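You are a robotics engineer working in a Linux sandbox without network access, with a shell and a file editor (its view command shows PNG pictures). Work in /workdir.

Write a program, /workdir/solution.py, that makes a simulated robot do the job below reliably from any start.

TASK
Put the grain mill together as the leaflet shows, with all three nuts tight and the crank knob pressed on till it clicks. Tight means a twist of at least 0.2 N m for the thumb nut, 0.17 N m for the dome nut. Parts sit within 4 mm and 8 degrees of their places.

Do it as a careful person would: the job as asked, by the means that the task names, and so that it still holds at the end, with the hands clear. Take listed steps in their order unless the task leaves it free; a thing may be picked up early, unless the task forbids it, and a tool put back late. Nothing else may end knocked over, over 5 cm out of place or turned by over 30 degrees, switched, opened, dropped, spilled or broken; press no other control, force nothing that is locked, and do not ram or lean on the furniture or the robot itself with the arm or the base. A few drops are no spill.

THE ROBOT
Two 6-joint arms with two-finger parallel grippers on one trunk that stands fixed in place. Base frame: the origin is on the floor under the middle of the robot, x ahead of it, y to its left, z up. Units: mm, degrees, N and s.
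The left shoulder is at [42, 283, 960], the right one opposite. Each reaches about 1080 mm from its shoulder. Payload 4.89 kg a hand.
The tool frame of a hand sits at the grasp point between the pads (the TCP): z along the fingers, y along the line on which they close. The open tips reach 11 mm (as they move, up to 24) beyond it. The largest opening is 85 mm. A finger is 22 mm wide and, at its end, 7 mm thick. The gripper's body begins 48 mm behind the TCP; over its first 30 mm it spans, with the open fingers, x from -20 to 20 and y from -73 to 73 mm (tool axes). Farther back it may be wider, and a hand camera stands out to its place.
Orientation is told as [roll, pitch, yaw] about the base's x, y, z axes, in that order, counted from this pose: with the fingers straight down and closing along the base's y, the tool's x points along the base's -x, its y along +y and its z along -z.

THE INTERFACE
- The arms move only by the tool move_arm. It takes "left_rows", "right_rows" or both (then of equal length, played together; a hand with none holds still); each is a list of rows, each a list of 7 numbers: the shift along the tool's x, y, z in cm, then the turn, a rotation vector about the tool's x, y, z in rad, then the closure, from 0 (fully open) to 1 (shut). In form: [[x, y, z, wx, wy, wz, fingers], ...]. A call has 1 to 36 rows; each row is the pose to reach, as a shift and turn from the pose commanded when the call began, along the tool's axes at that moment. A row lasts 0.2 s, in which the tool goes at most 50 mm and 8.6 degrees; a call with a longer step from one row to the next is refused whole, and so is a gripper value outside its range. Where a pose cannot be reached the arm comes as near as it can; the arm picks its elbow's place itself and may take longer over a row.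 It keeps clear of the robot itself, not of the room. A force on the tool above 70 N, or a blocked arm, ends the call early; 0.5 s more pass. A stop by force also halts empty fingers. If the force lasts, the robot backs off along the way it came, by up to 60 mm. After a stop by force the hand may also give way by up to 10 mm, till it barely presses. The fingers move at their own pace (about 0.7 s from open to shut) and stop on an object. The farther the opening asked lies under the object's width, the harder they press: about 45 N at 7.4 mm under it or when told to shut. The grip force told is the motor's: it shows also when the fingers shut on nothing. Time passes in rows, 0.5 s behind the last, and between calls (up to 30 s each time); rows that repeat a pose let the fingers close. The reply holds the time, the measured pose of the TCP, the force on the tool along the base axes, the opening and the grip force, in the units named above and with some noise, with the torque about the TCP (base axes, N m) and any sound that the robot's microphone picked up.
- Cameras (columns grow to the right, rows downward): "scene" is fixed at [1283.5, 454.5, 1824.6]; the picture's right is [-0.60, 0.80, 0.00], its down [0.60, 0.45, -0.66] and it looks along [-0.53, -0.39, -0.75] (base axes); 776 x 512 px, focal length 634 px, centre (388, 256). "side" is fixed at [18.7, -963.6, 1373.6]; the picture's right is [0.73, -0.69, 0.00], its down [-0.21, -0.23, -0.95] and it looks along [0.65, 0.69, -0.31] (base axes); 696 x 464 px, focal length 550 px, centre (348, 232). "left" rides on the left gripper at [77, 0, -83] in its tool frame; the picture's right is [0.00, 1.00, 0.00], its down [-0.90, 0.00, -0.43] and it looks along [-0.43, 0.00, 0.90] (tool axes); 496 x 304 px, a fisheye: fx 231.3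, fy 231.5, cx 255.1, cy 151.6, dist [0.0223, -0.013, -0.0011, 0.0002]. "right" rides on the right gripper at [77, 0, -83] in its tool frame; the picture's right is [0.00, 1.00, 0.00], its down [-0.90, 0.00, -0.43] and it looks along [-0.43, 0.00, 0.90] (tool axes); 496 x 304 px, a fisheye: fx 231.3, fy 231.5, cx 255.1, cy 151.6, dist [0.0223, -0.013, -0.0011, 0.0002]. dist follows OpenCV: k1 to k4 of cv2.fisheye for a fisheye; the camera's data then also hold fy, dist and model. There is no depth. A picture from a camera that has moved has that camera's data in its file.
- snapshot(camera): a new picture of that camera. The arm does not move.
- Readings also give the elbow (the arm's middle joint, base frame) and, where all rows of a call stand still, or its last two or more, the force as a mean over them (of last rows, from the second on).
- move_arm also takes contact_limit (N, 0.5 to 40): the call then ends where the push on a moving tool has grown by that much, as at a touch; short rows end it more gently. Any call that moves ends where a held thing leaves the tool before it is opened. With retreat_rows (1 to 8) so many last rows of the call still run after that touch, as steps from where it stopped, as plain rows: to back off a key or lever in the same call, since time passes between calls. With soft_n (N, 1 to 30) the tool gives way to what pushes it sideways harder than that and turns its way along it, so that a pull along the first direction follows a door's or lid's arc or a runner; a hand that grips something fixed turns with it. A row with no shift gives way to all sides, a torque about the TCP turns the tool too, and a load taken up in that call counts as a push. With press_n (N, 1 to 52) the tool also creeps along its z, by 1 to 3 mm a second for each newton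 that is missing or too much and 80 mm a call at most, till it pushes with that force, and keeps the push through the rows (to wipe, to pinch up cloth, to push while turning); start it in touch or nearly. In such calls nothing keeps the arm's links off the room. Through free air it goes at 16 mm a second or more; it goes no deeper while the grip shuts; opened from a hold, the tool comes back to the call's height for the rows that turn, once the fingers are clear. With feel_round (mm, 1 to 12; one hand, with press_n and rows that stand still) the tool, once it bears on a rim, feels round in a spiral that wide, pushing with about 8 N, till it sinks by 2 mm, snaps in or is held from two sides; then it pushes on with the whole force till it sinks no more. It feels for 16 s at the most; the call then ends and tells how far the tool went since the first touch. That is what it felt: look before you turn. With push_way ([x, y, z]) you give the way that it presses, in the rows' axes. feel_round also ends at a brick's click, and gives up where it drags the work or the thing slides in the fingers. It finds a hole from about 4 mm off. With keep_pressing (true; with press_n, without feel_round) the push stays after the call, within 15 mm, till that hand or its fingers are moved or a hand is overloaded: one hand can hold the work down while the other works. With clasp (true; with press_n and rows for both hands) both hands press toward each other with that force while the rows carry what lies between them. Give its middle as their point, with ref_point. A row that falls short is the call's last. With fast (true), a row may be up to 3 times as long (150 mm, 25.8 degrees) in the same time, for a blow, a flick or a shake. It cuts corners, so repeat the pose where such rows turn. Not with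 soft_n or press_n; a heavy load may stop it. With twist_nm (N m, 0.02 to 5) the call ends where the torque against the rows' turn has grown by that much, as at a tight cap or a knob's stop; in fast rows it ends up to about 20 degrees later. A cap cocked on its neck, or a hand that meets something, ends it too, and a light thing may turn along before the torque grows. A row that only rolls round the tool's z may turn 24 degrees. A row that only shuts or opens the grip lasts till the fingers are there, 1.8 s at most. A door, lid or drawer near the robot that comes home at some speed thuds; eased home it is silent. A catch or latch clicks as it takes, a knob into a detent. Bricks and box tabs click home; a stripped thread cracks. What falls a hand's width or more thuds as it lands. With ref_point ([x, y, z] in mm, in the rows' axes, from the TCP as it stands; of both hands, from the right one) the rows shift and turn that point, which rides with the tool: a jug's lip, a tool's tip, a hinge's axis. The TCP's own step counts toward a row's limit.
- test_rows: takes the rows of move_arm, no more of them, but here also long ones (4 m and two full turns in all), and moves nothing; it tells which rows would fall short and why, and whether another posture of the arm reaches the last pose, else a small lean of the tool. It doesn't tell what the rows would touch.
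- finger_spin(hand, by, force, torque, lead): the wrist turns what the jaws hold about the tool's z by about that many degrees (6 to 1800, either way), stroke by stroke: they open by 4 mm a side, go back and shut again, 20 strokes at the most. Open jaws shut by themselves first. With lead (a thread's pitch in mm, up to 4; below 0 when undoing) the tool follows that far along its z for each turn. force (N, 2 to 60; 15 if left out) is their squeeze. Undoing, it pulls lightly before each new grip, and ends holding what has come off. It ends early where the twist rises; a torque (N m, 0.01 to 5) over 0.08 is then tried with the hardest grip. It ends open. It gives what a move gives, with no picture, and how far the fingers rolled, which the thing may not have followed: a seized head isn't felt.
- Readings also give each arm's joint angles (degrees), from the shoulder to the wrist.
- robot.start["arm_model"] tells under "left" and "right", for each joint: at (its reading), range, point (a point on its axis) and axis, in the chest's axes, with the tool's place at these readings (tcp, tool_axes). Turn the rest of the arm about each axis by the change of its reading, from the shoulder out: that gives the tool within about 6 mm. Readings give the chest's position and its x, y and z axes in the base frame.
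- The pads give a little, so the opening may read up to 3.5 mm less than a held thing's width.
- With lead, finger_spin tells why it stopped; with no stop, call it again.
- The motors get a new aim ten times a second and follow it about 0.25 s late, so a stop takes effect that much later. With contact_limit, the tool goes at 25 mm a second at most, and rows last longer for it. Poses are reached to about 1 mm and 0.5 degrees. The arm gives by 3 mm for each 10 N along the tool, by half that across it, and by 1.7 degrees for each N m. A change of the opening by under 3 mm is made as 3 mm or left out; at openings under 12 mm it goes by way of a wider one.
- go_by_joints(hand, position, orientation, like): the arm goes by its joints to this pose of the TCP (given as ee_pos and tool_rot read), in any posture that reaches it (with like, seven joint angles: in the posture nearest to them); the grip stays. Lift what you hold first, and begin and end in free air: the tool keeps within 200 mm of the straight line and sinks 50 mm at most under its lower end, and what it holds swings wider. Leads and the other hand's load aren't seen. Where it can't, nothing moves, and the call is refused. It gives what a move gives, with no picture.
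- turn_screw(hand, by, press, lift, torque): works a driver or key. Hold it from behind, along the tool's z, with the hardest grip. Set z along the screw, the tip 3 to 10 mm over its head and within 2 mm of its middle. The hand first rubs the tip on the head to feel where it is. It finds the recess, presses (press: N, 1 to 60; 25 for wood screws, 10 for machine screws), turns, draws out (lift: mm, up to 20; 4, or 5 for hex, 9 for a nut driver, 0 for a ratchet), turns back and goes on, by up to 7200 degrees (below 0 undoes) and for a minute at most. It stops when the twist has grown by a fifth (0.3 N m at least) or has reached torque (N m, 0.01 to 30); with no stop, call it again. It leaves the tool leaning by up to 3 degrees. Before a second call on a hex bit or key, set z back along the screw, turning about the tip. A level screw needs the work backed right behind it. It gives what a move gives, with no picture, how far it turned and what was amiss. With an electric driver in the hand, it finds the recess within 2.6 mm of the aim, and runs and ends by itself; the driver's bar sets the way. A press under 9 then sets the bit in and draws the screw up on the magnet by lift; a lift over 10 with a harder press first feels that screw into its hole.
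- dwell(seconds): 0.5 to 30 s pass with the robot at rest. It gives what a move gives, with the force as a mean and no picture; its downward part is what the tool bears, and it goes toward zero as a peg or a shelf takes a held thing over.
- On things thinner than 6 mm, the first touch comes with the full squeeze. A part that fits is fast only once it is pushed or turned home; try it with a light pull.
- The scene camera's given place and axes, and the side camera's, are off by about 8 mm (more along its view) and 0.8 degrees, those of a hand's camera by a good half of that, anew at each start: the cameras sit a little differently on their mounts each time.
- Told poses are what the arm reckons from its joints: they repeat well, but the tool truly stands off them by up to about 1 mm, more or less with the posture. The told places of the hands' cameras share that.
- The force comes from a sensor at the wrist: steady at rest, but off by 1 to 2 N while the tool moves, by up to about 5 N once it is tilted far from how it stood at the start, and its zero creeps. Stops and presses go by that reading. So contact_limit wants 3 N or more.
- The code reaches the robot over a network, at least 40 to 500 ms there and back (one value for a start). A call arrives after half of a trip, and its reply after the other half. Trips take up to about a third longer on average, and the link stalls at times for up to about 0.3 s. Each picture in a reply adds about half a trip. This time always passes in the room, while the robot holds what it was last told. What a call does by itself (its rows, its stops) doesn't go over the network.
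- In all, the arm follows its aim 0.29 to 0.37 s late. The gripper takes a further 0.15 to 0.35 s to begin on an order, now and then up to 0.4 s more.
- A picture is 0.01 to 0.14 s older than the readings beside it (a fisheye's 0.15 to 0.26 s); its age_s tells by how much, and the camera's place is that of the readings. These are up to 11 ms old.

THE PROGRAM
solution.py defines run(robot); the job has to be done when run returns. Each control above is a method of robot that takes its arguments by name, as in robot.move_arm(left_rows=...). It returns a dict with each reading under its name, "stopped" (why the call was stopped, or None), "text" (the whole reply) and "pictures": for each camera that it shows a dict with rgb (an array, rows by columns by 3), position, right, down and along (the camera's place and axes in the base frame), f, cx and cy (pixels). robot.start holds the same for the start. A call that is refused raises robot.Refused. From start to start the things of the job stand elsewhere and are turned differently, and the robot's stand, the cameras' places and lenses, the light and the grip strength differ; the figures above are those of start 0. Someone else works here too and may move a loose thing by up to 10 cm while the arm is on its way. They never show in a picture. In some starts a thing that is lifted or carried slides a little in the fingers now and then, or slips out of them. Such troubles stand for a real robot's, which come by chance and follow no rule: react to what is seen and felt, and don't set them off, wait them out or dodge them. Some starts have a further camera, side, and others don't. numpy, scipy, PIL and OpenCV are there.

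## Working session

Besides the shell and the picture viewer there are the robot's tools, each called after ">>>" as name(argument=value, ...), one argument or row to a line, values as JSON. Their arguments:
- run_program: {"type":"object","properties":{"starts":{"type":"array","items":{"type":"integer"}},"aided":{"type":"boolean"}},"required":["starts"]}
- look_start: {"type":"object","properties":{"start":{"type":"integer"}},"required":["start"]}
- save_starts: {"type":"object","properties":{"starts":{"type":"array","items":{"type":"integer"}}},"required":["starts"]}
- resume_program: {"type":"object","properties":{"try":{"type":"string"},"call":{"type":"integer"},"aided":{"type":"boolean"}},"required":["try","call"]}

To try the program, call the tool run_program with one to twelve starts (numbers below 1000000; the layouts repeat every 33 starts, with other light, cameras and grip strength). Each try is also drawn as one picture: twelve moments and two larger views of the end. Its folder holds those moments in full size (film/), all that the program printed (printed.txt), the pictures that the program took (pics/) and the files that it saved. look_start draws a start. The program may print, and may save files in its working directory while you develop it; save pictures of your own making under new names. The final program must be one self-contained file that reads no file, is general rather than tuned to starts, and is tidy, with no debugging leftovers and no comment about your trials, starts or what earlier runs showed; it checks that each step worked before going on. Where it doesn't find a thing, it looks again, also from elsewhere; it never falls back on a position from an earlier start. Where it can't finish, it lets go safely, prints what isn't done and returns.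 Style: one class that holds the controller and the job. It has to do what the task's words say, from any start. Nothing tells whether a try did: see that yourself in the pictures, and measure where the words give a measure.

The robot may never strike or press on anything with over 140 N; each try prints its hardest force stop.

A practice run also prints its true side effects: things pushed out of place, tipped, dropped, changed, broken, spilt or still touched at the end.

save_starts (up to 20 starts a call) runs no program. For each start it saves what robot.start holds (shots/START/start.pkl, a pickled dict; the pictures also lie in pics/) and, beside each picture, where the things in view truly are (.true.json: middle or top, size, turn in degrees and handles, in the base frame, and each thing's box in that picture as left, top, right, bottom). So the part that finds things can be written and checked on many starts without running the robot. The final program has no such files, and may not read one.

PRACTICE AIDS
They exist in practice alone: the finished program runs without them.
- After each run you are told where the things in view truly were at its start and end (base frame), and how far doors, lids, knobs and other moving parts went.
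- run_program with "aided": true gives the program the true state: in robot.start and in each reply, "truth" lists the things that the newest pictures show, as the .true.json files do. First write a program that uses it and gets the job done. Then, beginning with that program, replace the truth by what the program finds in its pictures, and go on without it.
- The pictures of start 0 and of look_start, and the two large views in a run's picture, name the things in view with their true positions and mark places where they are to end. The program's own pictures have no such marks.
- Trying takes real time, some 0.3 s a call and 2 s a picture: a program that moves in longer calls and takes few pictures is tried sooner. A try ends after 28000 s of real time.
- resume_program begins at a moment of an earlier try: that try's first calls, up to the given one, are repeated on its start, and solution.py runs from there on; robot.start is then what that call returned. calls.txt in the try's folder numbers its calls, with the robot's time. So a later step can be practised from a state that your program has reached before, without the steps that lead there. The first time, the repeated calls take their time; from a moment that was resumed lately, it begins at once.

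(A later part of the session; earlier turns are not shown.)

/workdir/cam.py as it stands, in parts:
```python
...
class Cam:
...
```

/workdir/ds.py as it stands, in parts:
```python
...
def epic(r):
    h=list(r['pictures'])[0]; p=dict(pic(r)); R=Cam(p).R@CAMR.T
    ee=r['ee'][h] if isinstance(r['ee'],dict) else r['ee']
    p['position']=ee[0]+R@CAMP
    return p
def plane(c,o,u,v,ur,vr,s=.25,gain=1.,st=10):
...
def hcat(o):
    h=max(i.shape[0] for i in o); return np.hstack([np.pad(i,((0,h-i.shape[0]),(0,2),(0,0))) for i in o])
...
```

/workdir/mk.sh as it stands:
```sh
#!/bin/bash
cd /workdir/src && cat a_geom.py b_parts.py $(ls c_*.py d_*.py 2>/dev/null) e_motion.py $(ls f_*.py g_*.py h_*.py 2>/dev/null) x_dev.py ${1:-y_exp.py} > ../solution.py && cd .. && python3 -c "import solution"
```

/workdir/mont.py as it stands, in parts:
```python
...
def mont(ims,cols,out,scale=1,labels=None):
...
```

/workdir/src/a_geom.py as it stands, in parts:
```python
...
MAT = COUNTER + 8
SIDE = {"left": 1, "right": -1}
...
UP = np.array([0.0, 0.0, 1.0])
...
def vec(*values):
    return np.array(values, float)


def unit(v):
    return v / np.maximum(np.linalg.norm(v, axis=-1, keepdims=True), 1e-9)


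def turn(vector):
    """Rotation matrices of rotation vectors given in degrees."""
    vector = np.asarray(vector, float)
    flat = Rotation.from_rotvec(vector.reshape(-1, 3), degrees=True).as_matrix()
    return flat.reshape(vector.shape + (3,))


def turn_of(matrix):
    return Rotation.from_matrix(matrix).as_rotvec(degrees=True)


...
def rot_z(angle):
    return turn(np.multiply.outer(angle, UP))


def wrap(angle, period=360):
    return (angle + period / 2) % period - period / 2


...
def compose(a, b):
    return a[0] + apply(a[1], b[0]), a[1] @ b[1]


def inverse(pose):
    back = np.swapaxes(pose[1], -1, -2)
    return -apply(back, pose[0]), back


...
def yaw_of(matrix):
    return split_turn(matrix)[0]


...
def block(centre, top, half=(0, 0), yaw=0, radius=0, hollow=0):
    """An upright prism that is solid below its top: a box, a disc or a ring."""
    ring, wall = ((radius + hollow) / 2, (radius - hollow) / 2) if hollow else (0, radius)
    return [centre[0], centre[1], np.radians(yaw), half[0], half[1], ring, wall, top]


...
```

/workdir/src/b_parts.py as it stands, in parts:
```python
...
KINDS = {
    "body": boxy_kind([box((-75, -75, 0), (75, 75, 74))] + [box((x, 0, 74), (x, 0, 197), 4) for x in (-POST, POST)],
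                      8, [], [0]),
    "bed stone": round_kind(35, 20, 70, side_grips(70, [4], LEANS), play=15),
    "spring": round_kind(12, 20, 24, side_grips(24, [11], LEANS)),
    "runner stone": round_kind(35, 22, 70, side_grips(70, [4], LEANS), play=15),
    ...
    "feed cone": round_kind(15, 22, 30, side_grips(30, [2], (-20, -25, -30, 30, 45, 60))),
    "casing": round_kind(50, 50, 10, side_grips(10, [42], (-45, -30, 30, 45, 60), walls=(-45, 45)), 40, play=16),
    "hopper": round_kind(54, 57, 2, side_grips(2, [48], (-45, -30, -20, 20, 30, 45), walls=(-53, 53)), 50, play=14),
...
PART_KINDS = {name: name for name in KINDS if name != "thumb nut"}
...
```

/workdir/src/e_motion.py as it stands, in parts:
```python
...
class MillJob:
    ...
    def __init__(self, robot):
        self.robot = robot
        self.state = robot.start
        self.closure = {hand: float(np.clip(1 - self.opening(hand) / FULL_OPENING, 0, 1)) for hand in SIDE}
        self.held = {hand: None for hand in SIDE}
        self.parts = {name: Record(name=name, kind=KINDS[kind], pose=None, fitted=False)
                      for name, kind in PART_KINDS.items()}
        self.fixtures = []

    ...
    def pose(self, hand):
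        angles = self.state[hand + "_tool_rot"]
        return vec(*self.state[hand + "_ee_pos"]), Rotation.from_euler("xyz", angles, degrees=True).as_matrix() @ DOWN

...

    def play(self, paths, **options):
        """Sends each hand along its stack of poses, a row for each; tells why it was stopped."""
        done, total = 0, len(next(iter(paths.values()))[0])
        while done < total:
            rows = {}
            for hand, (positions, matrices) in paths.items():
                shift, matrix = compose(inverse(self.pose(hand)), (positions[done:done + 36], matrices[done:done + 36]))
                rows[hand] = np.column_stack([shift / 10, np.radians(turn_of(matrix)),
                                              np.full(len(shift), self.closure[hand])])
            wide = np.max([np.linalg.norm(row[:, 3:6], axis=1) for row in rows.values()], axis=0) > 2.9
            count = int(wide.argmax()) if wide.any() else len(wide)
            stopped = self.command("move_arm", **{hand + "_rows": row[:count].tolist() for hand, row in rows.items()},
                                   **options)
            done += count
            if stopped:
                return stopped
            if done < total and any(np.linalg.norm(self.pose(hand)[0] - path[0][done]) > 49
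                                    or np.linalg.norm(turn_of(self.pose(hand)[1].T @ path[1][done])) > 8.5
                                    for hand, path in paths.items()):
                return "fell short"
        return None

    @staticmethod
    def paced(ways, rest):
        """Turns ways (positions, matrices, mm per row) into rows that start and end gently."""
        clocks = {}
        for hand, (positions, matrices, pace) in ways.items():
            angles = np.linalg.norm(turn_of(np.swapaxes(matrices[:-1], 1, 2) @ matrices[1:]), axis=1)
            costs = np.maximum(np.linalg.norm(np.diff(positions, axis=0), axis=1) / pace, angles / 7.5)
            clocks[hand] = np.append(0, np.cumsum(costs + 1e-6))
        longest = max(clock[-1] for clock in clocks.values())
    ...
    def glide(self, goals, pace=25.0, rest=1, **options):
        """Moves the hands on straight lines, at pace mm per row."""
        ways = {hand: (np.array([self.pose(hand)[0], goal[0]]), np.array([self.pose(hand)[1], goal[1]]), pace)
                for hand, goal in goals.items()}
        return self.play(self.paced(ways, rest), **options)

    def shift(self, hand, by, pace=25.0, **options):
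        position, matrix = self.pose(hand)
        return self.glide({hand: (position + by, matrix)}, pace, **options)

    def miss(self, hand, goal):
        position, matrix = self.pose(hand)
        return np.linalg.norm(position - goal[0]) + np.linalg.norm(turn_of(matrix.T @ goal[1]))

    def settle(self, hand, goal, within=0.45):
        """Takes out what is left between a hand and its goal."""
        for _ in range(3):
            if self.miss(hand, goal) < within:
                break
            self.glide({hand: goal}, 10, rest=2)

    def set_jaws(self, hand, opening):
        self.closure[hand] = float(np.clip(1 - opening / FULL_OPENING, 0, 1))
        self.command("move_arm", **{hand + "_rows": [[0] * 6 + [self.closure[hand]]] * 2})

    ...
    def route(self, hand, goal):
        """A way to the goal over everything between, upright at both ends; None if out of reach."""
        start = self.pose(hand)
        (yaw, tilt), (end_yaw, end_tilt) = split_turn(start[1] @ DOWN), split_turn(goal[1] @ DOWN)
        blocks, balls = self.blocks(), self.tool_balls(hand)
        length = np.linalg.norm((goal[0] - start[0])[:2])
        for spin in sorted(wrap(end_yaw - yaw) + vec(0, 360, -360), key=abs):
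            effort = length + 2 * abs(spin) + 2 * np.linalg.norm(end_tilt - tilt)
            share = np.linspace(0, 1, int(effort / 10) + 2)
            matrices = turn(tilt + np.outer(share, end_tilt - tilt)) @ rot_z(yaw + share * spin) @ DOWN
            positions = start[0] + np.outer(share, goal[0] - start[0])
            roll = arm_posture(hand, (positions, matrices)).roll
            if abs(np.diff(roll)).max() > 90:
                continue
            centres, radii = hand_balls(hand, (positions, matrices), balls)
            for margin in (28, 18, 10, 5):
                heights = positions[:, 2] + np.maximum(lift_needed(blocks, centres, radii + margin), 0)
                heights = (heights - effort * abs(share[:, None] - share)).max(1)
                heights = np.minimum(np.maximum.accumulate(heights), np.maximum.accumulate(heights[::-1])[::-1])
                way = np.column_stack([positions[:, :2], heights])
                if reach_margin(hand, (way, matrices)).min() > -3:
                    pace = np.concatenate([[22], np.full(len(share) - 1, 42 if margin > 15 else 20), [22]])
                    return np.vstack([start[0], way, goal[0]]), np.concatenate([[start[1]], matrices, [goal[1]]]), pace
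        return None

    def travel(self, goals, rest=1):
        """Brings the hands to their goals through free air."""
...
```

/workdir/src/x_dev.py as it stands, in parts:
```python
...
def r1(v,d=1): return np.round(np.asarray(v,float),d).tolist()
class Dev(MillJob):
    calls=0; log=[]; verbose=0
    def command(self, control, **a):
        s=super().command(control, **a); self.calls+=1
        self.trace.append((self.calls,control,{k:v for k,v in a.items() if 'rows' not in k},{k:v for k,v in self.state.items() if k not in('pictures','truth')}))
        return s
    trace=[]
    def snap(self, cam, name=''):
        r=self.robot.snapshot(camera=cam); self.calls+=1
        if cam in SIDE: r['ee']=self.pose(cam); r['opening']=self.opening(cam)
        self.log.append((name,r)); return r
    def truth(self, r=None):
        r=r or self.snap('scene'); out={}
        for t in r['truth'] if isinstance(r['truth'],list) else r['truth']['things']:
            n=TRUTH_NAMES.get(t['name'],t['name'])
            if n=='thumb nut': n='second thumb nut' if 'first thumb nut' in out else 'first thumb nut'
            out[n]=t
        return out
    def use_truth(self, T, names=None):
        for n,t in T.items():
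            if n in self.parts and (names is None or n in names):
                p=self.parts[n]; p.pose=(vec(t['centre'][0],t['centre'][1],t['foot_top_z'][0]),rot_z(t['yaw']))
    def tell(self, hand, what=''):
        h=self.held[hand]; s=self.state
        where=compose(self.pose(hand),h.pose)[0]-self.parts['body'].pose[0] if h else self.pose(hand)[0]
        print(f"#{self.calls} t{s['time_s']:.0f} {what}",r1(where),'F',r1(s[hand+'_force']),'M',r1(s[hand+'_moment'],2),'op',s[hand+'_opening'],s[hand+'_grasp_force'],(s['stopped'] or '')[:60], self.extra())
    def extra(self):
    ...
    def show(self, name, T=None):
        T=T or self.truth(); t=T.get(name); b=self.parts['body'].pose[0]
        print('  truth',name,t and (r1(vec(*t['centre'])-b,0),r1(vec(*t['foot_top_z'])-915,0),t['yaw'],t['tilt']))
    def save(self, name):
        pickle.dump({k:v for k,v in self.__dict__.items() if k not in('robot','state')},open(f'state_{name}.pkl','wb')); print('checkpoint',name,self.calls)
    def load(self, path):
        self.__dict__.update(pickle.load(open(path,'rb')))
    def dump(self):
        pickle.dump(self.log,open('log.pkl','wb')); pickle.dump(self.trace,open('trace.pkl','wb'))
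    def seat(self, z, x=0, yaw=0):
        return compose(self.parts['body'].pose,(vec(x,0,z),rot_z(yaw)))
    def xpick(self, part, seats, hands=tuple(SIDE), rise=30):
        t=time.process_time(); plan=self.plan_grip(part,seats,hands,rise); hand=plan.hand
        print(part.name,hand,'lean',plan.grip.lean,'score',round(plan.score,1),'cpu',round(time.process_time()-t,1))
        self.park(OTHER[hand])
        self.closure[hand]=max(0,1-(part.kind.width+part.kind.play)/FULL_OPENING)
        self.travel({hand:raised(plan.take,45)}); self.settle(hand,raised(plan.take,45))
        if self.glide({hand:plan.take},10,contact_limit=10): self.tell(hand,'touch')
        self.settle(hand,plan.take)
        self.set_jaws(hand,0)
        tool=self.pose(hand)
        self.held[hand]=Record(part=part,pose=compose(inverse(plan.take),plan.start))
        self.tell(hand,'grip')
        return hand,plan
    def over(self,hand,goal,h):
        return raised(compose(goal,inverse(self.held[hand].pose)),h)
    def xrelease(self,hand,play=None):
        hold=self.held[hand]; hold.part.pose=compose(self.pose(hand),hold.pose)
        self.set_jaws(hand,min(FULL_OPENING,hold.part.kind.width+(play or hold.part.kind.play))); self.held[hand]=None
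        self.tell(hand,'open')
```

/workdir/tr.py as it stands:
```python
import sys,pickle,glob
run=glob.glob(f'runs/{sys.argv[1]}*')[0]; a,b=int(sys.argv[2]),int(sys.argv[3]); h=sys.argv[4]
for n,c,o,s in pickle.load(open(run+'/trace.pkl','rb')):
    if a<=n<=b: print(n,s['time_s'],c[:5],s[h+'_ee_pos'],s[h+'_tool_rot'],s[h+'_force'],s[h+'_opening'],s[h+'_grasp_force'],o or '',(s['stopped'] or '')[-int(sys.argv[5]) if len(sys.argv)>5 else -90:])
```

```bash
cd /workdir && python3 - <<'EOF'
s=open('src/e_motion.py').read()
s=s.replace("""        self.held = {hand: None for hand in SIDE}
""","""        self.aim = {hand: self.pose(hand) for hand in SIDE}
        self.aim_age = {hand: 1 for hand in SIDE}
        self.held = {hand: None for hand in SIDE}
""")
a=s.index("    def play("); b=s.index("    @staticmethod")
s=s[:a]+'''    def track_aim(self, hand, aim=None):
        """Keeps the pose that a hand is told to hold, from which its next rows count.

        The joints stick a little, so the readings scatter round that pose and are averaged into it."""
        position, matrix = self.pose(hand)
        if aim is None or self.miss(hand, aim) > 3:
            self.aim[hand], self.aim_age[hand] = (position, matrix), 1
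            return False
        self.aim_age[hand] = min(self.aim_age[hand] + 1, 5)
        gain = 1 / self.aim_age[hand]
        self.aim[hand] = aim[0] + gain * (position - aim[0]), aim[1] @ turn(gain * turn_of(aim[1].T @ matrix))
        return True

    def play(self, paths, **options):
        """Sends each hand along its stack of poses, a row for each; tells why it was stopped."""
        done, total = 0, len(next(iter(paths.values()))[0])
        while done < total:
            rows = {}
            for hand, (positions, matrices) in paths.items():
                shift, matrix = compose(inverse(self.aim[hand]), (positions[done:done + 36], matrices[done:done + 36]))
                rows[hand] = np.column_stack([shift / 10, np.radians(turn_of(matrix)),
                                              np.full(len(shift), self.closure[hand])])
            if any(np.linalg.norm(row[0, :3]) > 4.95 or np.linalg.norm(row[0, 3:6]) > 0.149 for row in rows.values()):
                return "fell short"
            wide = np.max([np.linalg.norm(row[:, 3:6], axis=1) for row in rows.values()], axis=0) > 2.9
            count = int(wide.argmax()) if wide.any() else len(wide)
            stopped = self.command("move_arm", **{hand + "_rows": row[:count].tolist() for hand, row in rows.items()},
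                                   **options)
            done += count
            for hand, (positions, matrices) in paths.items():
                last = done - 1
                if stopped:
                    last = np.linalg.norm(positions - self.pose(hand)[0], axis=1).argmin()
                    way = unit(positions[-1] - self.aim[hand][0])
                    self.track_aim(hand, (positions[last] + way * (way @ (self.pose(hand)[0] - positions[last])),
                                          matrices[last]))
                else:
                    self.track_aim(hand, (positions[last], matrices[last]))
            if stopped:
                return stopped
        return None

'''+s[b:]
s=s.replace("np.array([self.pose(hand)[0], goal[0]]), np.array([self.pose(hand)[1], goal[1]])","np.array([self.aim[hand][0], goal[0]]), np.array([self.aim[hand][1], goal[1]])")
s=s.replace("""        position, matrix = self.pose(hand)
        return self.glide({hand: (position + by""","""        position, matrix = self.aim[hand]
        return self.glide({hand: (position + by""")
s=s.replace("        start = self.pose(hand)\n","        start = self.aim[hand]\n")
a=s.index("    def settle("); b=s.index("    def set_jaws")
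s=s[:a]+'''    def settle(self, hand, goal):
        """Takes out what a long move leaves between a hand and its goal."""
        if self.miss(hand, goal) > 1.4:
            self.glide({hand: goal}, 10)

'''+s[b:]
open('src/e_motion.py','w').write(s)
s=open('src/x_dev.py').read()
s=s.replace("(s['stopped'] or '')[:60]","(s['stopped'] or '')[:self.cut].replace('stopped in row','STOP').replace(' hand): the force on the tool','')").replace("verbose=0","verbose=0; cut=34")
s=s.replace("""        self.settle(hand,plan.take)
        self.set_jaws(hand,0)
        tool=self.pose(hand)
        self.held[hand]=Record(part=part,pose=compose(inverse(plan.take),plan.start))
""","""        tool=self.pose(hand)
        self.set_jaws(hand,0)
        p,R=compose(inverse(tool),plan.start); q,Q=compose(inverse(plan.take),plan.start); p[1]=q[1]
        self.held[hand]=Record(part=part,pose=(p,Q)); self.spin=yaw_of(plan.start[1])-yaw_of(part.pose[1])
""")
s+='''    def known_fixtures(self,start):
        T=pickle.load(open('/workdir/truth0.pkl','rb'))[start%33]
        c=[t['centre'] for t in T if t['name']=='mill bridge'][0]
        sh=np.round((vec(c[0],c[1])-[750,-163])/50)*50
        self.fixtures=[block(sh+[735,330],MAT,(130,250)),block(sh+[755,-255],MAT,(100,112))]
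        self.fixtures+=[block(sh+[749.5,-583]+d*vec(.995,-.096),915+260*min(d+10,170)/170,(10,216),-5.5,1) for d in range(10,190,20)]
        self.fixtures+=[block(sh+[740+x,-192],933,(5,45),0,.5) for x in(-33,38)]+[block(sh+[826,-220],965,radius=13)]
'''
open('src/x_dev.py','w').write(s)
EOF
cat > src/y_exp.py <<'EOF'
def run(robot):
    j=Dev(robot)
    try:
        j.use_truth(j.truth(robot.start)); j.known_fixtures(9)
        for name,z,entry,rise in(('bed stone',75,4,30),('spring',85,10,30),('runner stone',95,4,30),('spindle',56,61,70),('feed cone',117,125,130),('casing',76,165,170),('hopper',122,120,125),('bridge',175,65,70)):
            part=j.parts[name]
            hand,plan=j.xpick(part,[j.seat(z)],rise=rise)
            goal=plan.goal
            if name=='runner stone': j.ry=yaw_of(goal[1])-j.spin
            if name=='spindle':
                goal=(goal[0],rot_z(yaw_of(goal[1])+wrap(j.ry-yaw_of(goal[1]),90)))
            j.travel({hand:j.over(hand,goal,entry+6)}); j.settle(hand,j.over(hand,goal,entry+6))
            j.snap(hand,name+' over'); j.goal=goal; j.hand=hand; j.save(name.split()[0])
            s=j.glide({hand:j.over(hand,goal,entry-10)},1.2,contact_limit=5)
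            if s: j.tell(hand,'enter')
            if s and entry>20:
                j.command('move_arm',**{hand+'_rows':[[0]*6+[1]]*3},press_n=8,feel_round=4,push_way=list(j.pose(hand)[1].T@-UP)); j.track_aim(hand); j.tell(hand,'feel'); s=None
            if not s and entry>40: s=j.glide({hand:j.over(hand,goal,15)},5,contact_limit=6)
            if not s: s=j.glide({hand:j.over(hand,goal,-12)},1.5,contact_limit=5)
            j.tell(hand,'seat')
            j.snap(hand,name+' seated')
            j.xrelease(hand,8 if name in('casing','hopper') else None); j.shift(hand,25*UP); j.show(name,j.truth(j.snap(hand,name+' done')))
        j.save('end')
    finally: j.dump()
EOF
sed -i "s/        self.tell(hand,'open')//; s/        self.tell(hand,'grip')/        print('   op',self.opening(hand),self.state[hand+'_grasp_force'])/; s/print('checkpoint',name,self.calls)/print('  cp',name,self.calls)/" src/x_dev.py
sed -i 's/side_grips(10, \[42\]/side_grips(10, [41]/' src/b_parts.py; ./mk.sh
```

```text
(no output)
```

>>> run_program(
  starts=[9],
  aided=true,
)

```text
start 9: the program crashed; ended at 120 s after 52 calls; force stops 0; side effects: none; picture: runs/010_start9/film.png
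truly, at the start (base frame, mm): mill body middle [669.0, -82.0, 1013.0], turned -93.0 degrees; bed stone middle [638.0, 456.0, 933.0], turned 108.0 degrees; mill spring middle [775.0, -390.0, 933.0], turned -90.0 degrees; runner stone middle [618.0, 235.0, 934.0], turned 23.0 degrees; mill spindle middle [772.0, 197.0, 1011.0], turned -92.0 degrees; feed cone middle [775.0, -340.0, 934.0], turned -90.0 degrees; stone casing middle [775.0, 281.0, 948.0], turned -85.0 degrees; grain hopper middle [768.0, 420.0, 951.0], turned -68.0 degrees; mill bridge middle [700.0, -213.0, 938.0], turned 0.0 degrees; bronze bushing middle [790.0, -279.0, 932.0], turned 25.0 degrees; nylon collar middle [675.0, -390.0, 933.0], turned -90.0 degrees; mill crank middle [690.0, -270.0, 948.0], turned 0.0 degrees; flour tray middle [676.0, 96.0, 946.0], turned 178.0 degrees; thumb nut middle [664.0, -318.0, 930.0], turned 47.0 degrees; thumb nut middle [625.0, -392.0, 930.0], turned -90.0 degrees; dome nut middle [725.0, -390.0, 933.0], turned -90.0 degrees
truly, at the end (base frame, mm): mill body middle [669.0, -82.0, 1013.0], turned -93.0 degrees; bed stone middle [669.0, -82.0, 1000.0], turned 56.0 degrees; mill spring middle [669.0, -82.0, 1000.0], turned -63.0 degrees; runner stone middle [669.0, -83.0, 1021.0], turned -3.0 degrees; mill spindle middle [669.0, -83.0, 1061.0], turned -93.0 degrees; feed cone middle [779.0, -346.0, 934.0], turned -89.0 degrees; stone casing middle [775.0, 281.0, 948.0], turned -85.0 degrees; grain hopper middle [768.0, 420.0, 951.0], turned -68.0 degrees; mill bridge middle [700.0, -213.0, 938.0], turned 0.0 degrees; bronze bushing middle [790.0, -279.0, 932.0], turned 25.0 degrees; nylon collar middle [675.0, -390.0, 933.0], turned -90.0 degrees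; mill crank middle [690.0, -270.0, 948.0], turned 0.0 degrees; flour tray middle [676.0, 96.0, 946.0], turned 178.0 degrees; thumb nut middle [664.0, -318.0, 930.0], turned 47.0 degrees; thumb nut middle [625.0, -392.0, 930.0], turned -90.0 degrees; dome nut middle [725.0, -390.0, 933.0], turned -90.0 degrees
bed stone left lean 0 score -18.8 cpu 0.0
   op 69.3 21.1
  cp bed 6
#7 t21 enter [0.4, -0.4, 76.1] F [-1.1, -0.2, 1.5] M [-0.02, -0.11, 0.01] op 69.3 20.8 STOP 13 (left hand): the 
#7 t21 seat [0.4, -0.4, 76.1] F [-1.1, -0.2, 1.5] M [-0.02, -0.11, 0.01] op 69.3 20.8 STOP 13 (left hand): the 
  truth bed stone ([0.0, 0.0, 85.0], [75.0, 95.0], 56.0, 0)
spring right lean -15 score -24.6 cpu 0.0
   op 23.1 20.4
  cp spring 17
#19 t50 seat [-1.0, -0.4, 83.5] F [-0.7, -0.1, 1.1] M [0.0, -0.03, 0.01] op 23.1 21.0 STOP 5 (right hand): the 
  truth spring ([0.0, 0.0, 85.0], [75.0, 95.0], -63.0, 0)
runner stone left lean -15 score -19.8 cpu 0.0
   op 69.3 21.1
  cp runner 30
#31 t75 enter [0.3, -0.4, 95.8] F [0.2, 0.3, -0.8] M [0.02, 0.02, 0.03] op 69.3 21.2 STOP 13 (left hand): the 
#31 t75 seat [0.3, -0.4, 95.8] F [0.2, 0.3, -0.8] M [0.02, 0.02, 0.03] op 69.3 21.2 STOP 13 (left hand): the 
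  truth runner stone ([0.0, -1.0, 106.0], [95.0, 117.0], -3.0, 0)
spindle left lean -30 score -16.8 cpu 0.0
   op 9.9 20.8
  cp spindle 40
#43 t102 seat [-0.0, -0.0, 58.2] F [0.6, -1.2, 2.3] M [0.1, 0.12, 0.09] op 9.9 21.4 STOP 13 (left hand): the 
  truth spindle ([0.0, -1.0, 146.0], [58.0, 235.0], -93.0, 0)
feed cone right lean 30 score -27.7 cpu 0.0
#50 t117 touch [772.1, -335.5, 958.7] F [-0.3, 0.3, 2.1] M [-0.01, 0.07, 0.02] op 43.6 0.3 STOP 8 (right hand): the 
   op 22.4 20.7
Traceback (most recent call last):
  File "solution.py", line 592, in run
    j.travel({hand:j.over(hand,goal,entry+6)}); j.settle(hand,j.over(hand,goal,entry+6))
    ~~~~~~~~^^^^^^^^^^^^^^^^^^^^^^^^^^^^^^^^^^
  File "solution.py", line 455, in travel
    raise Trouble("stopped on the way: " + stopped)
<run_path>.Trouble: stopped on the way: stopped in row 4 (right hand): the held thing left the tool; the commanded pose is now the measured one
```

```bash
cd /workdir && python3 tr.py 010 47 53 right 60; ls runs/010*/film | head -20; python3 -c "
import cv2; print(cv2.imread('runs/010_start9/film.png').shape)"
```

```text
48 109.8 move_ [430.8, -430.4, 1179.8] [-0.2, 0.0, 0.0] [-0.2, -0.6, 0.2] 37.6 0.0  
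49 114.6 move_ [771.9, -335.3, 995.9] [0.2, 30.0, 120.2] [-0.8, 0.1, 0.6] 43.6 0.0  
50 117.3 move_ [772.1, -335.5, 958.7] [0.4, 29.9, 120.3] [-0.3, 0.3, 2.1] 43.6 0.3 {'contact_limit': 10} ose now lies on the row's line, as far along as the tool got
51 119.1 move_ [772.3, -335.4, 961.3] [0.1, 30.1, 120.1] [-2.3, 0.8, 6.0] 22.4 20.7  
52 120.4 move_ [762.0, -310.3, 1018.3] [0.7, 28.7, 126.2] [-1.3, 0.5, 0.3] 0.0 16.6  ng left the tool; the commanded pose is now the measured one
00_0s.png
01_12s.png
02_18s.png
03_29s.png
04_44s.png
05_50s.png
06_65s.png
07_72s.png
08_83s.png
09_99s.png
10_105s.png
11_120s.png
(1000, 1280, 3)
```

View /workdir/runs/010_start9/film.png

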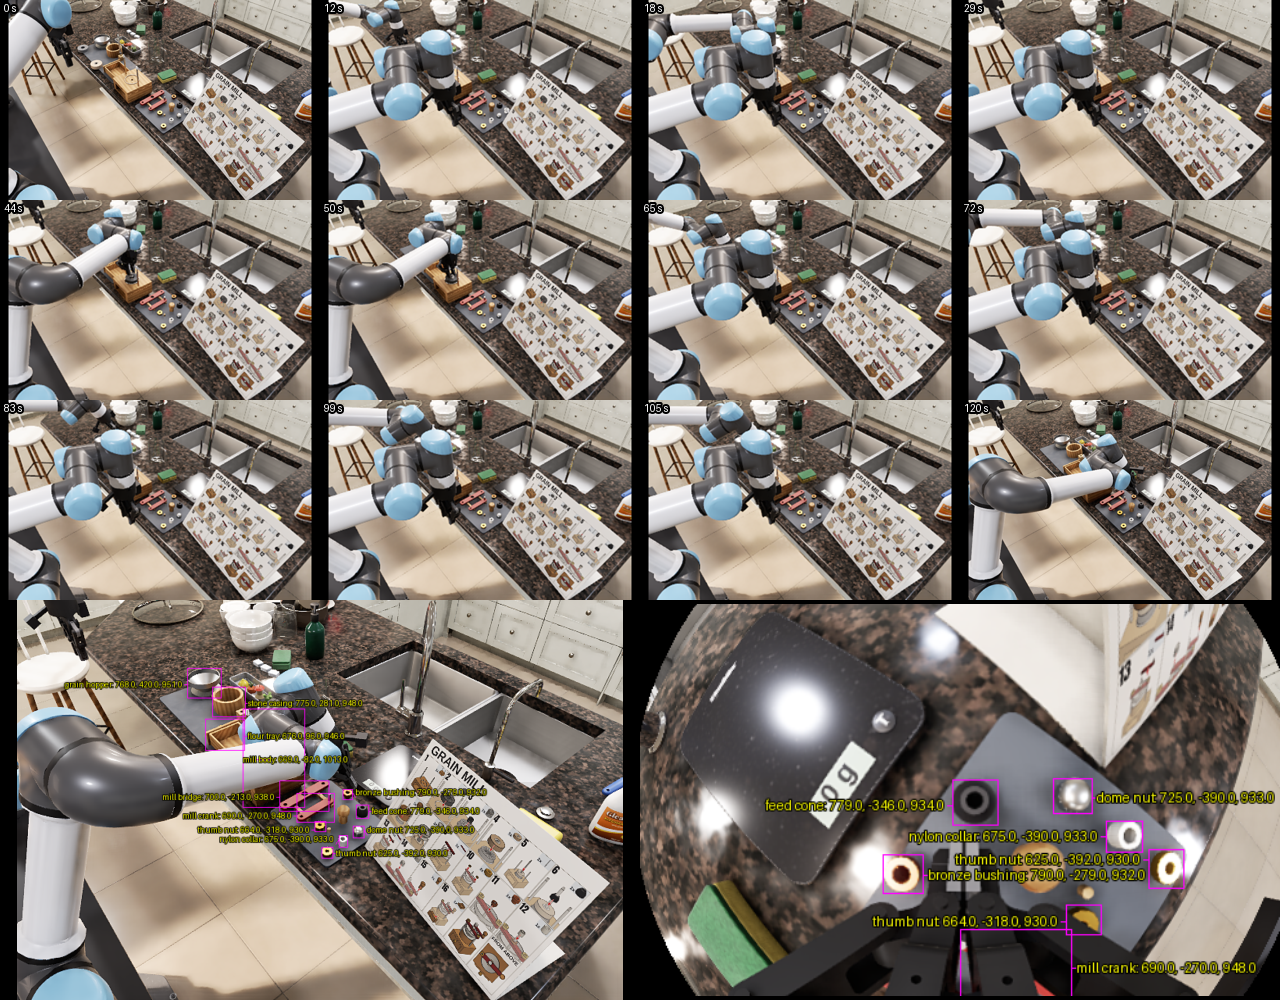

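```bash
cd /workdir && python3 - <<'EOF'
from ds import *
L=load('010_start9')
print([n for n,r in L])
o=[]
s=pickle.load(open('shots/9/start.pkl','rb'))
c=Cam(s['pictures']['right']); o.append(plane(c,(700,-300,960),(1,0,0),(0,1,0),(-20,100),(-70,40),.4,1.3))
for n,r in L:
    if n in('spring over','spring done'): o.append(plane(Cam(epic(r)),(700,-300,960),(1,0,0),(0,1,0),(-20,100),(-70,40),.4,1.3))
cv2.imwrite('v.png',hcat(o))
EOF
```

```text
['bed stone over', 'bed stone seated', 'bed stone done', 'spring over', 'spring seated', 'spring done', 'runner stone over', 'runner stone seated', 'runner stone done', 'spindle over', 'spindle seated', 'spindle done']
```

View /workdir/v.png

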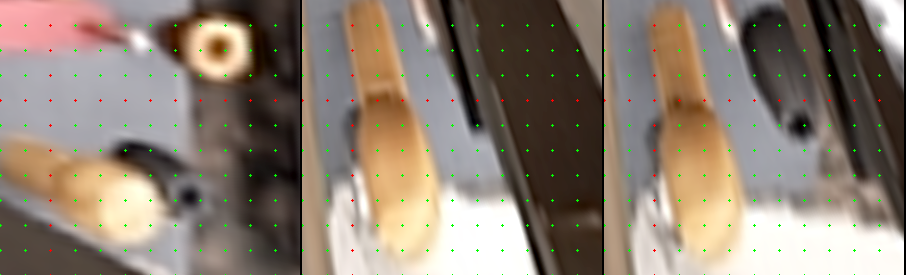

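```bash
cd /workdir && cat >> src/x_dev.py <<'EOF'
    def xinsert(self,name,hand,goal,entry,play=None,rise=25):
        j=self
        s=j.glide({hand:j.over(hand,goal,entry-10)},1.2,contact_limit=5)
        if s and entry>20:
            j.tell(hand,'enter')
            j.command('move_arm',**{hand+'_rows':[[0]*6+[1]]*3},press_n=8,feel_round=4,push_way=list(j.pose(hand)[1].T@-UP)); j.track_aim(hand); j.tell(hand,'feel'); s=None
        if not s and entry>40: s=j.glide({hand:j.over(hand,goal,15)},5,contact_limit=6)
        if not s: s=j.glide({hand:j.over(hand,goal,-12)},1.5,contact_limit=5)
        j.tell(hand,'seat')
        j.snap(hand,name+' seated')
        j.xrelease(hand,play); j.shift(hand,rise*UP); j.show(name,j.truth(j.snap(hand,name+' done')))
        j.save(name.split()[0]+'_done')
    def xstep(self,name,z,entry,rise,x=0,play=None):
        j=self; part=j.parts[name]
        hand,plan=j.xpick(part,[j.seat(z,x)],rise=rise); goal=plan.goal
        j.travel({hand:j.over(hand,goal,entry+6)}); j.settle(hand,j.over(hand,goal,entry+6))
        j.snap(hand,name+' over'); j.goal=goal; j.hand=hand; j.save(name.split()[0])
        j.xinsert(name,hand,goal,entry,play)
    def resume(self,run,name,calls):
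        import glob
        self.load(glob.glob(f'/workdir/runs/{run}*')[0]+f'/state_{name}.pkl'); self.calls=calls
        self.kinds_fresh()
    def kinds_fresh(self):
        for n,p in self.parts.items(): p.kind=KINDS[PART_KINDS[n]]
EOF
cat > src/y_exp.py <<'EOF'
def run(robot):
    j=Dev(robot); j.resume('010','spindle',40)
    try:
        j.fixtures[-1]=block((725,-340),975,radius=14)
        j.xinsert('spindle',j.hand,j.goal,61)
        j.xstep('feed cone',117,118,130)
        j.xstep('casing',76,159,170,play=8)
        j.xstep('hopper',122,113,125,play=8)
        j.xstep('bridge',175,60,70)
    finally: j.dump()
EOF
./mk.sh; sed -n 39,42p runs/010*/calls.txt
```

```text
39 91.6 s move_arm
40 91.7 s snapshot
41 95.8 s move_arm
42 98.8 s move_arm
```

>>> resume_program(
  try="010_start9",
  call=40,
  aided=true,
)

```text
start 9: the program ran to its end; ended at 242 s after 60 calls; force stops 0; side effects: none; picture: runs/011_start9/film.png
truly, at the start (base frame, mm): mill body middle [669.0, -82.0, 1013.0], turned -93.0 degrees; bed stone middle [638.0, 456.0, 933.0], turned 108.0 degrees; mill spring middle [775.0, -390.0, 933.0], turned -90.0 degrees; runner stone middle [618.0, 235.0, 934.0], turned 23.0 degrees; mill spindle middle [772.0, 197.0, 1011.0], turned -92.0 degrees; feed cone middle [775.0, -340.0, 934.0], turned -90.0 degrees; stone casing middle [775.0, 281.0, 948.0], turned -85.0 degrees; grain hopper middle [768.0, 420.0, 951.0], turned -68.0 degrees; mill bridge middle [700.0, -213.0, 938.0], turned 0.0 degrees; bronze bushing middle [790.0, -279.0, 932.0], turned 25.0 degrees; nylon collar middle [675.0, -390.0, 933.0], turned -90.0 degrees; mill crank middle [690.0, -270.0, 948.0], turned 0.0 degrees; flour tray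 middle [676.0, 96.0, 946.0], turned 178.0 degrees; thumb nut middle [664.0, -318.0, 930.0], turned 47.0 degrees; thumb nut middle [625.0, -392.0, 930.0], turned -90.0 degrees; dome nut middle [725.0, -390.0, 933.0], turned -90.0 degrees
truly, at the end (base frame, mm): mill body middle [669.0, -82.0, 1013.0], turned -93.0 degrees; bed stone middle [669.0, -82.0, 1000.0], turned 56.0 degrees; mill spring middle [669.0, -82.0, 1000.0], turned -63.0 degrees; runner stone middle [669.0, -83.0, 1021.0], turned -3.0 degrees; mill spindle middle [670.0, -82.0, 1062.0], turned -93.0 degrees; feed cone middle [670.0, -82.0, 1043.0], turned 27.0 degrees; stone casing middle [669.0, -82.0, 1015.0], turned -120.0 degrees; grain hopper middle [670.0, -82.0, 1061.0], turned -108.0 degrees; mill bridge middle [669.0, -82.0, 1095.0], turned 87.0 degrees; bronze bushing middle [790.0, -279.0, 932.0], turned 25.0 degrees; nylon collar middle [675.0, -390.0, 933.0], turned -90.0 degrees; mill crank middle [690.0, -270.0, 948.0], turned 0.0 degrees; flour tray middle [676.0, 96.0, 946.0], turned 178.0 degrees; thumb nut middle [664.0, -318.0, 930.0], turned 47.0 degrees; thumb nut middle [625.0, -392.0, 930.0], turned -90.0 degrees; dome nut middle [725.0, -390.0, 933.0], turned -90.0 degrees
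#43 t102 seat [-0.5, -0.2, 58.1] F [1.0, -1.0, 2.6] M [0.05, 0.19, 0.06] op 9.9 20.7 STOP 13 (left hand): the 
  truth spindle ([0.0, 0.0, 146.0], [58.0, 235.0], -93.0, 0)
  cp spindle_done 47
feed cone right lean 30 score -28.0 cpu 0.0
   op 29.9 20.8
  cp feed 53
#56 t137 seat [0.5, -0.5, 117.0] F [-1.6, -0.1, 2.8] M [-0.01, 0.01, 0.0] op 29.9 21.2 STOP 14 (right hand): th 
  truth feed cone ([1.0, 0.0, 128.0], [117.0, 139.0], 27.0, 0)
  cp feed_done 60
casing left lean -45 score -27.1 cpu 0.0
   op 10.3 21.0
  cp casing 68
#71 t175 seat [0.2, -0.3, 79.3] F [1.1, 0.3, 1.7] M [-0.05, 0.14, -0.04] op 10.3 20.4 STOP 12 (left hand): the 
  truth casing ([-1.0, 0.0, 100.0], [75.0, 125.0], -120.0, 0)
  cp casing_done 75
hopper left lean -30 score -16.9 cpu 0.0
   op 4.8 19.2
  cp hopper 80
#83 t206 seat [0.1, -0.6, 118.5] F [0.4, 1.2, 0.7] M [-0.14, -0.06, -0.03] op 4.8 18.6 STOP 17 (left hand): the 
  truth hopper ([1.0, 0.0, 146.0], [118.0, 175.0], -108.0, 0)
  cp hopper_done 87
bridge right lean -15 score -32.2 cpu 0.0
   op 26.0 21.0
  cp bridge 93
#96 t238 seat [-0.5, -0.2, 175.0] F [-0.2, -0.4, 1.2] M [0.03, -0.05, -0.01] op 26.0 20.8 STOP 15 (right hand): th 
  truth bridge ([0.0, 0.0, 180.0], [175.0, 185.0], 87.0, 0)
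  cp bridge_done 100
```

```bash
cd /workdir && cat > vw.py <<'EOF'
import sys,glob
from ds import *
def L(run): return load(glob.glob(f'runs/{run}*')[0][5:])
if __name__=='__main__':
    ims=[];labs=[]
    for a in sys.argv[2:]:
        run,pat=a.split(':')
        for n,r in L(run):
            if any(p in n for p in pat.split(',')): ims.append(bgr(pic(r))[:,40:456] if pic(r)['rgb'].shape[1]==496 else cv2.resize(bgr(pic(r)),(416,304))); labs.append(n)
    mont(ims[:12],int(sys.argv[1]),'v.png',1,labs)
EOF
python3 vw.py 3 010:over 011:over,"bridge done"
```

```text
(no output)
```

View /workdir/v.png

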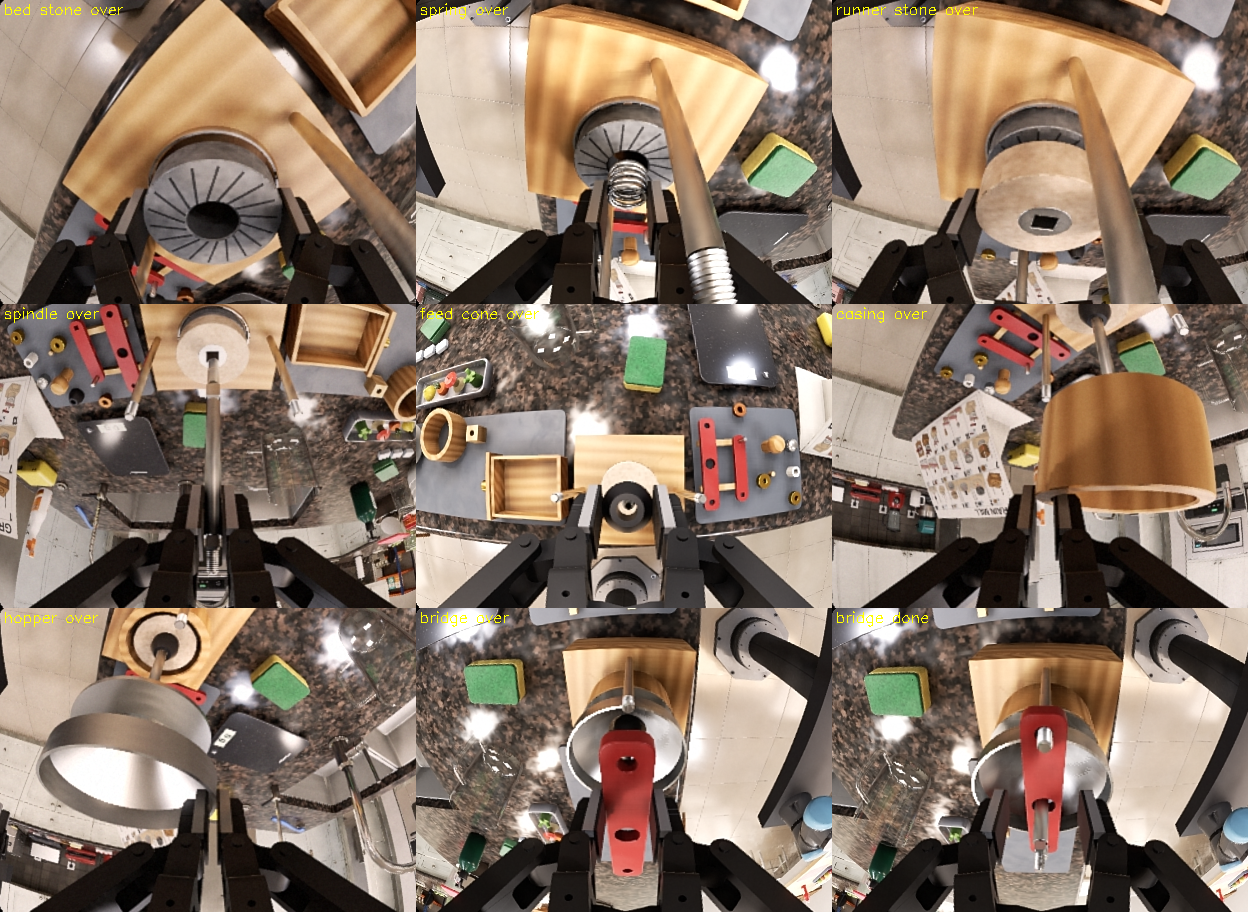

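```bash
cd /workdir && cat > src/y_exp.py <<'EOF'
def run(robot):
    j=Dev(robot); j.resume('011','bridge_done',100)
    try:
        j.shift('right',50*UP)
        name='first thumb nut'; part=j.parts[name]
        hand,plan=j.xpick(part,[j.seat(185,62)],rise=30); goal=plan.goal
        j.travel({hand:j.over(hand,goal,18)}); j.settle(hand,j.over(hand,goal,18))
        j.snap(hand,name+' over'); j.goal=goal; j.hand=hand; j.save('nut')
        j.glide({hand:j.over(hand,goal,0)},1.0,contact_limit=4); j.tell(hand,'touch')
        j.show(name,j.truth(j.snap(hand,name+' on')))
        for by,tq in((180,None),(360,None),(1800,.3),(1800,.3)):
            j.command('finger_spin',hand=hand,by=by,force=15,lead=1.25,**({'torque':tq} if tq else {})); j.tell(hand,'spin'); print('   ',j.state['right_joint angles'][-1],j.state['stopped'])
            T=j.truth(j.snap(hand,name+' spun')); j.show(name,T); j.show('second thumb nut',T)
    finally: j.dump()
EOF
./mk.sh
```

```text
(no output)
```

>>> resume_program(
  try="011_start9",
  call=100,
  aided=true,
)

```text
start 9: the program ran to its end; ended at 433 s after 16 calls; force stops 0; side effects: none; picture: runs/012_start9/film.png
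truly, at the start (base frame, mm): mill body middle [669.0, -82.0, 1013.0], turned -93.0 degrees; bed stone middle [638.0, 456.0, 933.0], turned 108.0 degrees; mill spring middle [775.0, -390.0, 933.0], turned -90.0 degrees; runner stone middle [618.0, 235.0, 934.0], turned 23.0 degrees; mill spindle middle [772.0, 197.0, 1011.0], turned -92.0 degrees; feed cone middle [775.0, -340.0, 934.0], turned -90.0 degrees; stone casing middle [775.0, 281.0, 948.0], turned -85.0 degrees; grain hopper middle [768.0, 420.0, 951.0], turned -68.0 degrees; mill bridge middle [700.0, -213.0, 938.0], turned 0.0 degrees; bronze bushing middle [790.0, -279.0, 932.0], turned 25.0 degrees; nylon collar middle [675.0, -390.0, 933.0], turned -90.0 degrees; mill crank middle [690.0, -270.0, 948.0], turned 0.0 degrees; flour tray middle [676.0, 96.0, 946.0], turned 178.0 degrees; thumb nut middle [664.0, -318.0, 930.0], turned 47.0 degrees; thumb nut middle [625.0, -392.0, 930.0], turned -90.0 degrees; dome nut middle [725.0, -390.0, 933.0], turned -90.0 degrees
truly, at the end (base frame, mm): mill body middle [668.0, -83.0, 1013.0], turned -93.0 degrees; bed stone middle [669.0, -83.0, 1000.0], turned 56.0 degrees; runner stone middle [669.0, -84.0, 1021.0], turned -2.0 degrees; mill spindle middle [668.0, -83.0, 1061.0], turned -92.0 degrees; feed cone middle [669.0, -83.0, 1043.0], turned 27.0 degrees; stone casing middle [669.0, -83.0, 1015.0], turned -120.0 degrees; grain hopper middle [670.0, -83.0, 1062.0], turned -108.0 degrees; mill bridge middle [669.0, -84.0, 1095.0], turned 87.0 degrees; bronze bushing middle [790.0, -279.0, 932.0], turned 25.0 degrees; nylon collar middle [675.0, -390.0, 933.0], turned -90.0 degrees; mill crank middle [690.0, -270.0, 948.0], turned 0.0 degrees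; flour tray middle [676.0, 96.0, 946.0], turned 178.0 degrees; thumb nut middle [665.0, -145.0, 1107.0], turned -9.0 degrees; thumb nut middle [625.0, -392.0, 930.0], turned -90.0 degrees; dome nut middle [725.0, -390.0, 933.0], turned -90.0 degrees; crank knob middle [725.0, -335.0, 946.0], turned -90.0 degrees
first thumb nut right lean 0 score -19.6 cpu 0.0
   op 26.0 20.8
  cp nut 106
#107 t260 touch [-3.9, -62.1, 192.5] F [0.5, 0.0, 0.6] M [-0.04, 0.09, 0.01] op 26.0 20.5 STOP 13 (right hand): th 
  truth first thumb nut ([-4.0, -62.0, 200.0], [192.0, 207.0], 28.0, 0)
#109 t277 spin [-3.7, -62.2, 192.0] F [0.0, 0.0, 0.1] M [-0.01, 0.01, -0.03] op 39.6 0.1  fingers rolled: 180.0 | strokes: 2
    105.7 None
  truth first thumb nut ([-4.0, -62.0, 199.0], [192.0, 207.0], -152.0, 0)
  truth second thumb nut ([-44.0, -310.0, 15.0], [8.0, 23.0], -90.0, 0)
#111 t306 spin [-3.7, -63.0, 191.4] F [-0.7, 0.6, -0.2] M [-0.1, -0.1, -0.02] op 39.6 0.1  fingers rolled: 360.0 | strokes: 3
    106.0 None
  truth first thumb nut ([-4.0, -62.0, 198.0], [191.0, 206.0], -152.0, 0)
  truth second thumb nut ([-44.0, -310.0, 15.0], [8.0, 23.0], -90.0, 0)
#113 t371 spin [-4.4, -63.1, 188.2] F [0.1, 0.0, 0.4] M [-0.01, 0.02, -0.02] op 39.6 0.0  fingers rolled: 950.0 | strokes: 6
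    155.1 None
  truth first thumb nut ([-3.0, -63.0, 195.0], [187.0, 202.0], -21.0, 0)
  truth second thumb nut ([-44.0, -310.0, 15.0], [8.0, 23.0], -90.0, 0)
#115 t433 spin [-4.1, -63.0, 187.3] F [-0.5, -0.2, 0.2] M [0.03, -0.06, -0.02] op 39.6 0.2 it turns too hard, or the strokes  fingers rolled: 680.0 | strokes: 6
    131.9 it turns too hard, or the strokes slip, at about 0.20 N m
  truth first thumb nut ([-4.0, -63.0, 192.0], [185.0, 200.0], -9.0, 0)
  truth second thumb nut ([-44.0, -310.0, 15.0], [8.0, 23.0], -90.0, 0)
```

```bash
cd /workdir && grep -o "op [0-9.]* [0-9.]*" runs/005*/printed.txt | sort | uniq -c | sort -rn | head -12; cat > src/y_exp.py <<'EOF'
def run(robot):
    j=Dev(robot); j.resume('012','nut',116); h='right'; j.track_aim(h); j.closure[h]=1-39.6/85.3
    def roll(a,step=20,hold=1,**kw):
        n=int(np.ceil(abs(a)/step)); out=None
        rows=[[0,0,kw.get('dz',0)*k/n/10,0,0,np.radians(a)*k/n,j.closure[h]] for k in range(1,n+1)]; kw.pop('dz',0)
        return j.command('move_arm',right_rows=rows+[rows[-1]]*hold,**kw)
    def rep(w=''): s=j.state; print(w,s['time_s'],'q7',s['right_joint angles'][-1],'z',s['right_ee_pos'][2],'F',r1(s['right_force']),'Mz',s['right_moment'][2],'op',s['right_opening'],s['right_grasp_force'],(s['stopped'] or '')[:150])
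    try:
        j.held[h]=None
        roll(-150); rep('back')
        j.command('dwell',seconds=1); rep('zero')
        j.set_jaws(h,0); rep('grip')
        for k in range(10):
            roll(4,2,3); rep()
        T=j.truth(j.snap(h)); j.show('first thumb nut',T); j.show('second thumb nut',T)
        roll(40,5,2,twist_nm=.3); rep('more')
        T=j.truth(j.snap(h)); j.show('first thumb nut',T); j.show('second thumb nut',T)
        j.set_jaws(h,40); rep('open')
    finally: j.dump()
EOF
./mk.sh
```

```text
     11 op 46.8 0.0
     10 op 47.2 0.1
      9 op 47.2 0.0
      4 op 85.3 0.1
      4 op 46.8 0.1
      4 op 23.9 44.6
      3 op 46.3 0.0
      3 op 30.0 44.8
      3 op 23.9 45.1
      3 op 23.9 44.9
      3 op 0.0 36.1
      2 op 85.3 0.0
```

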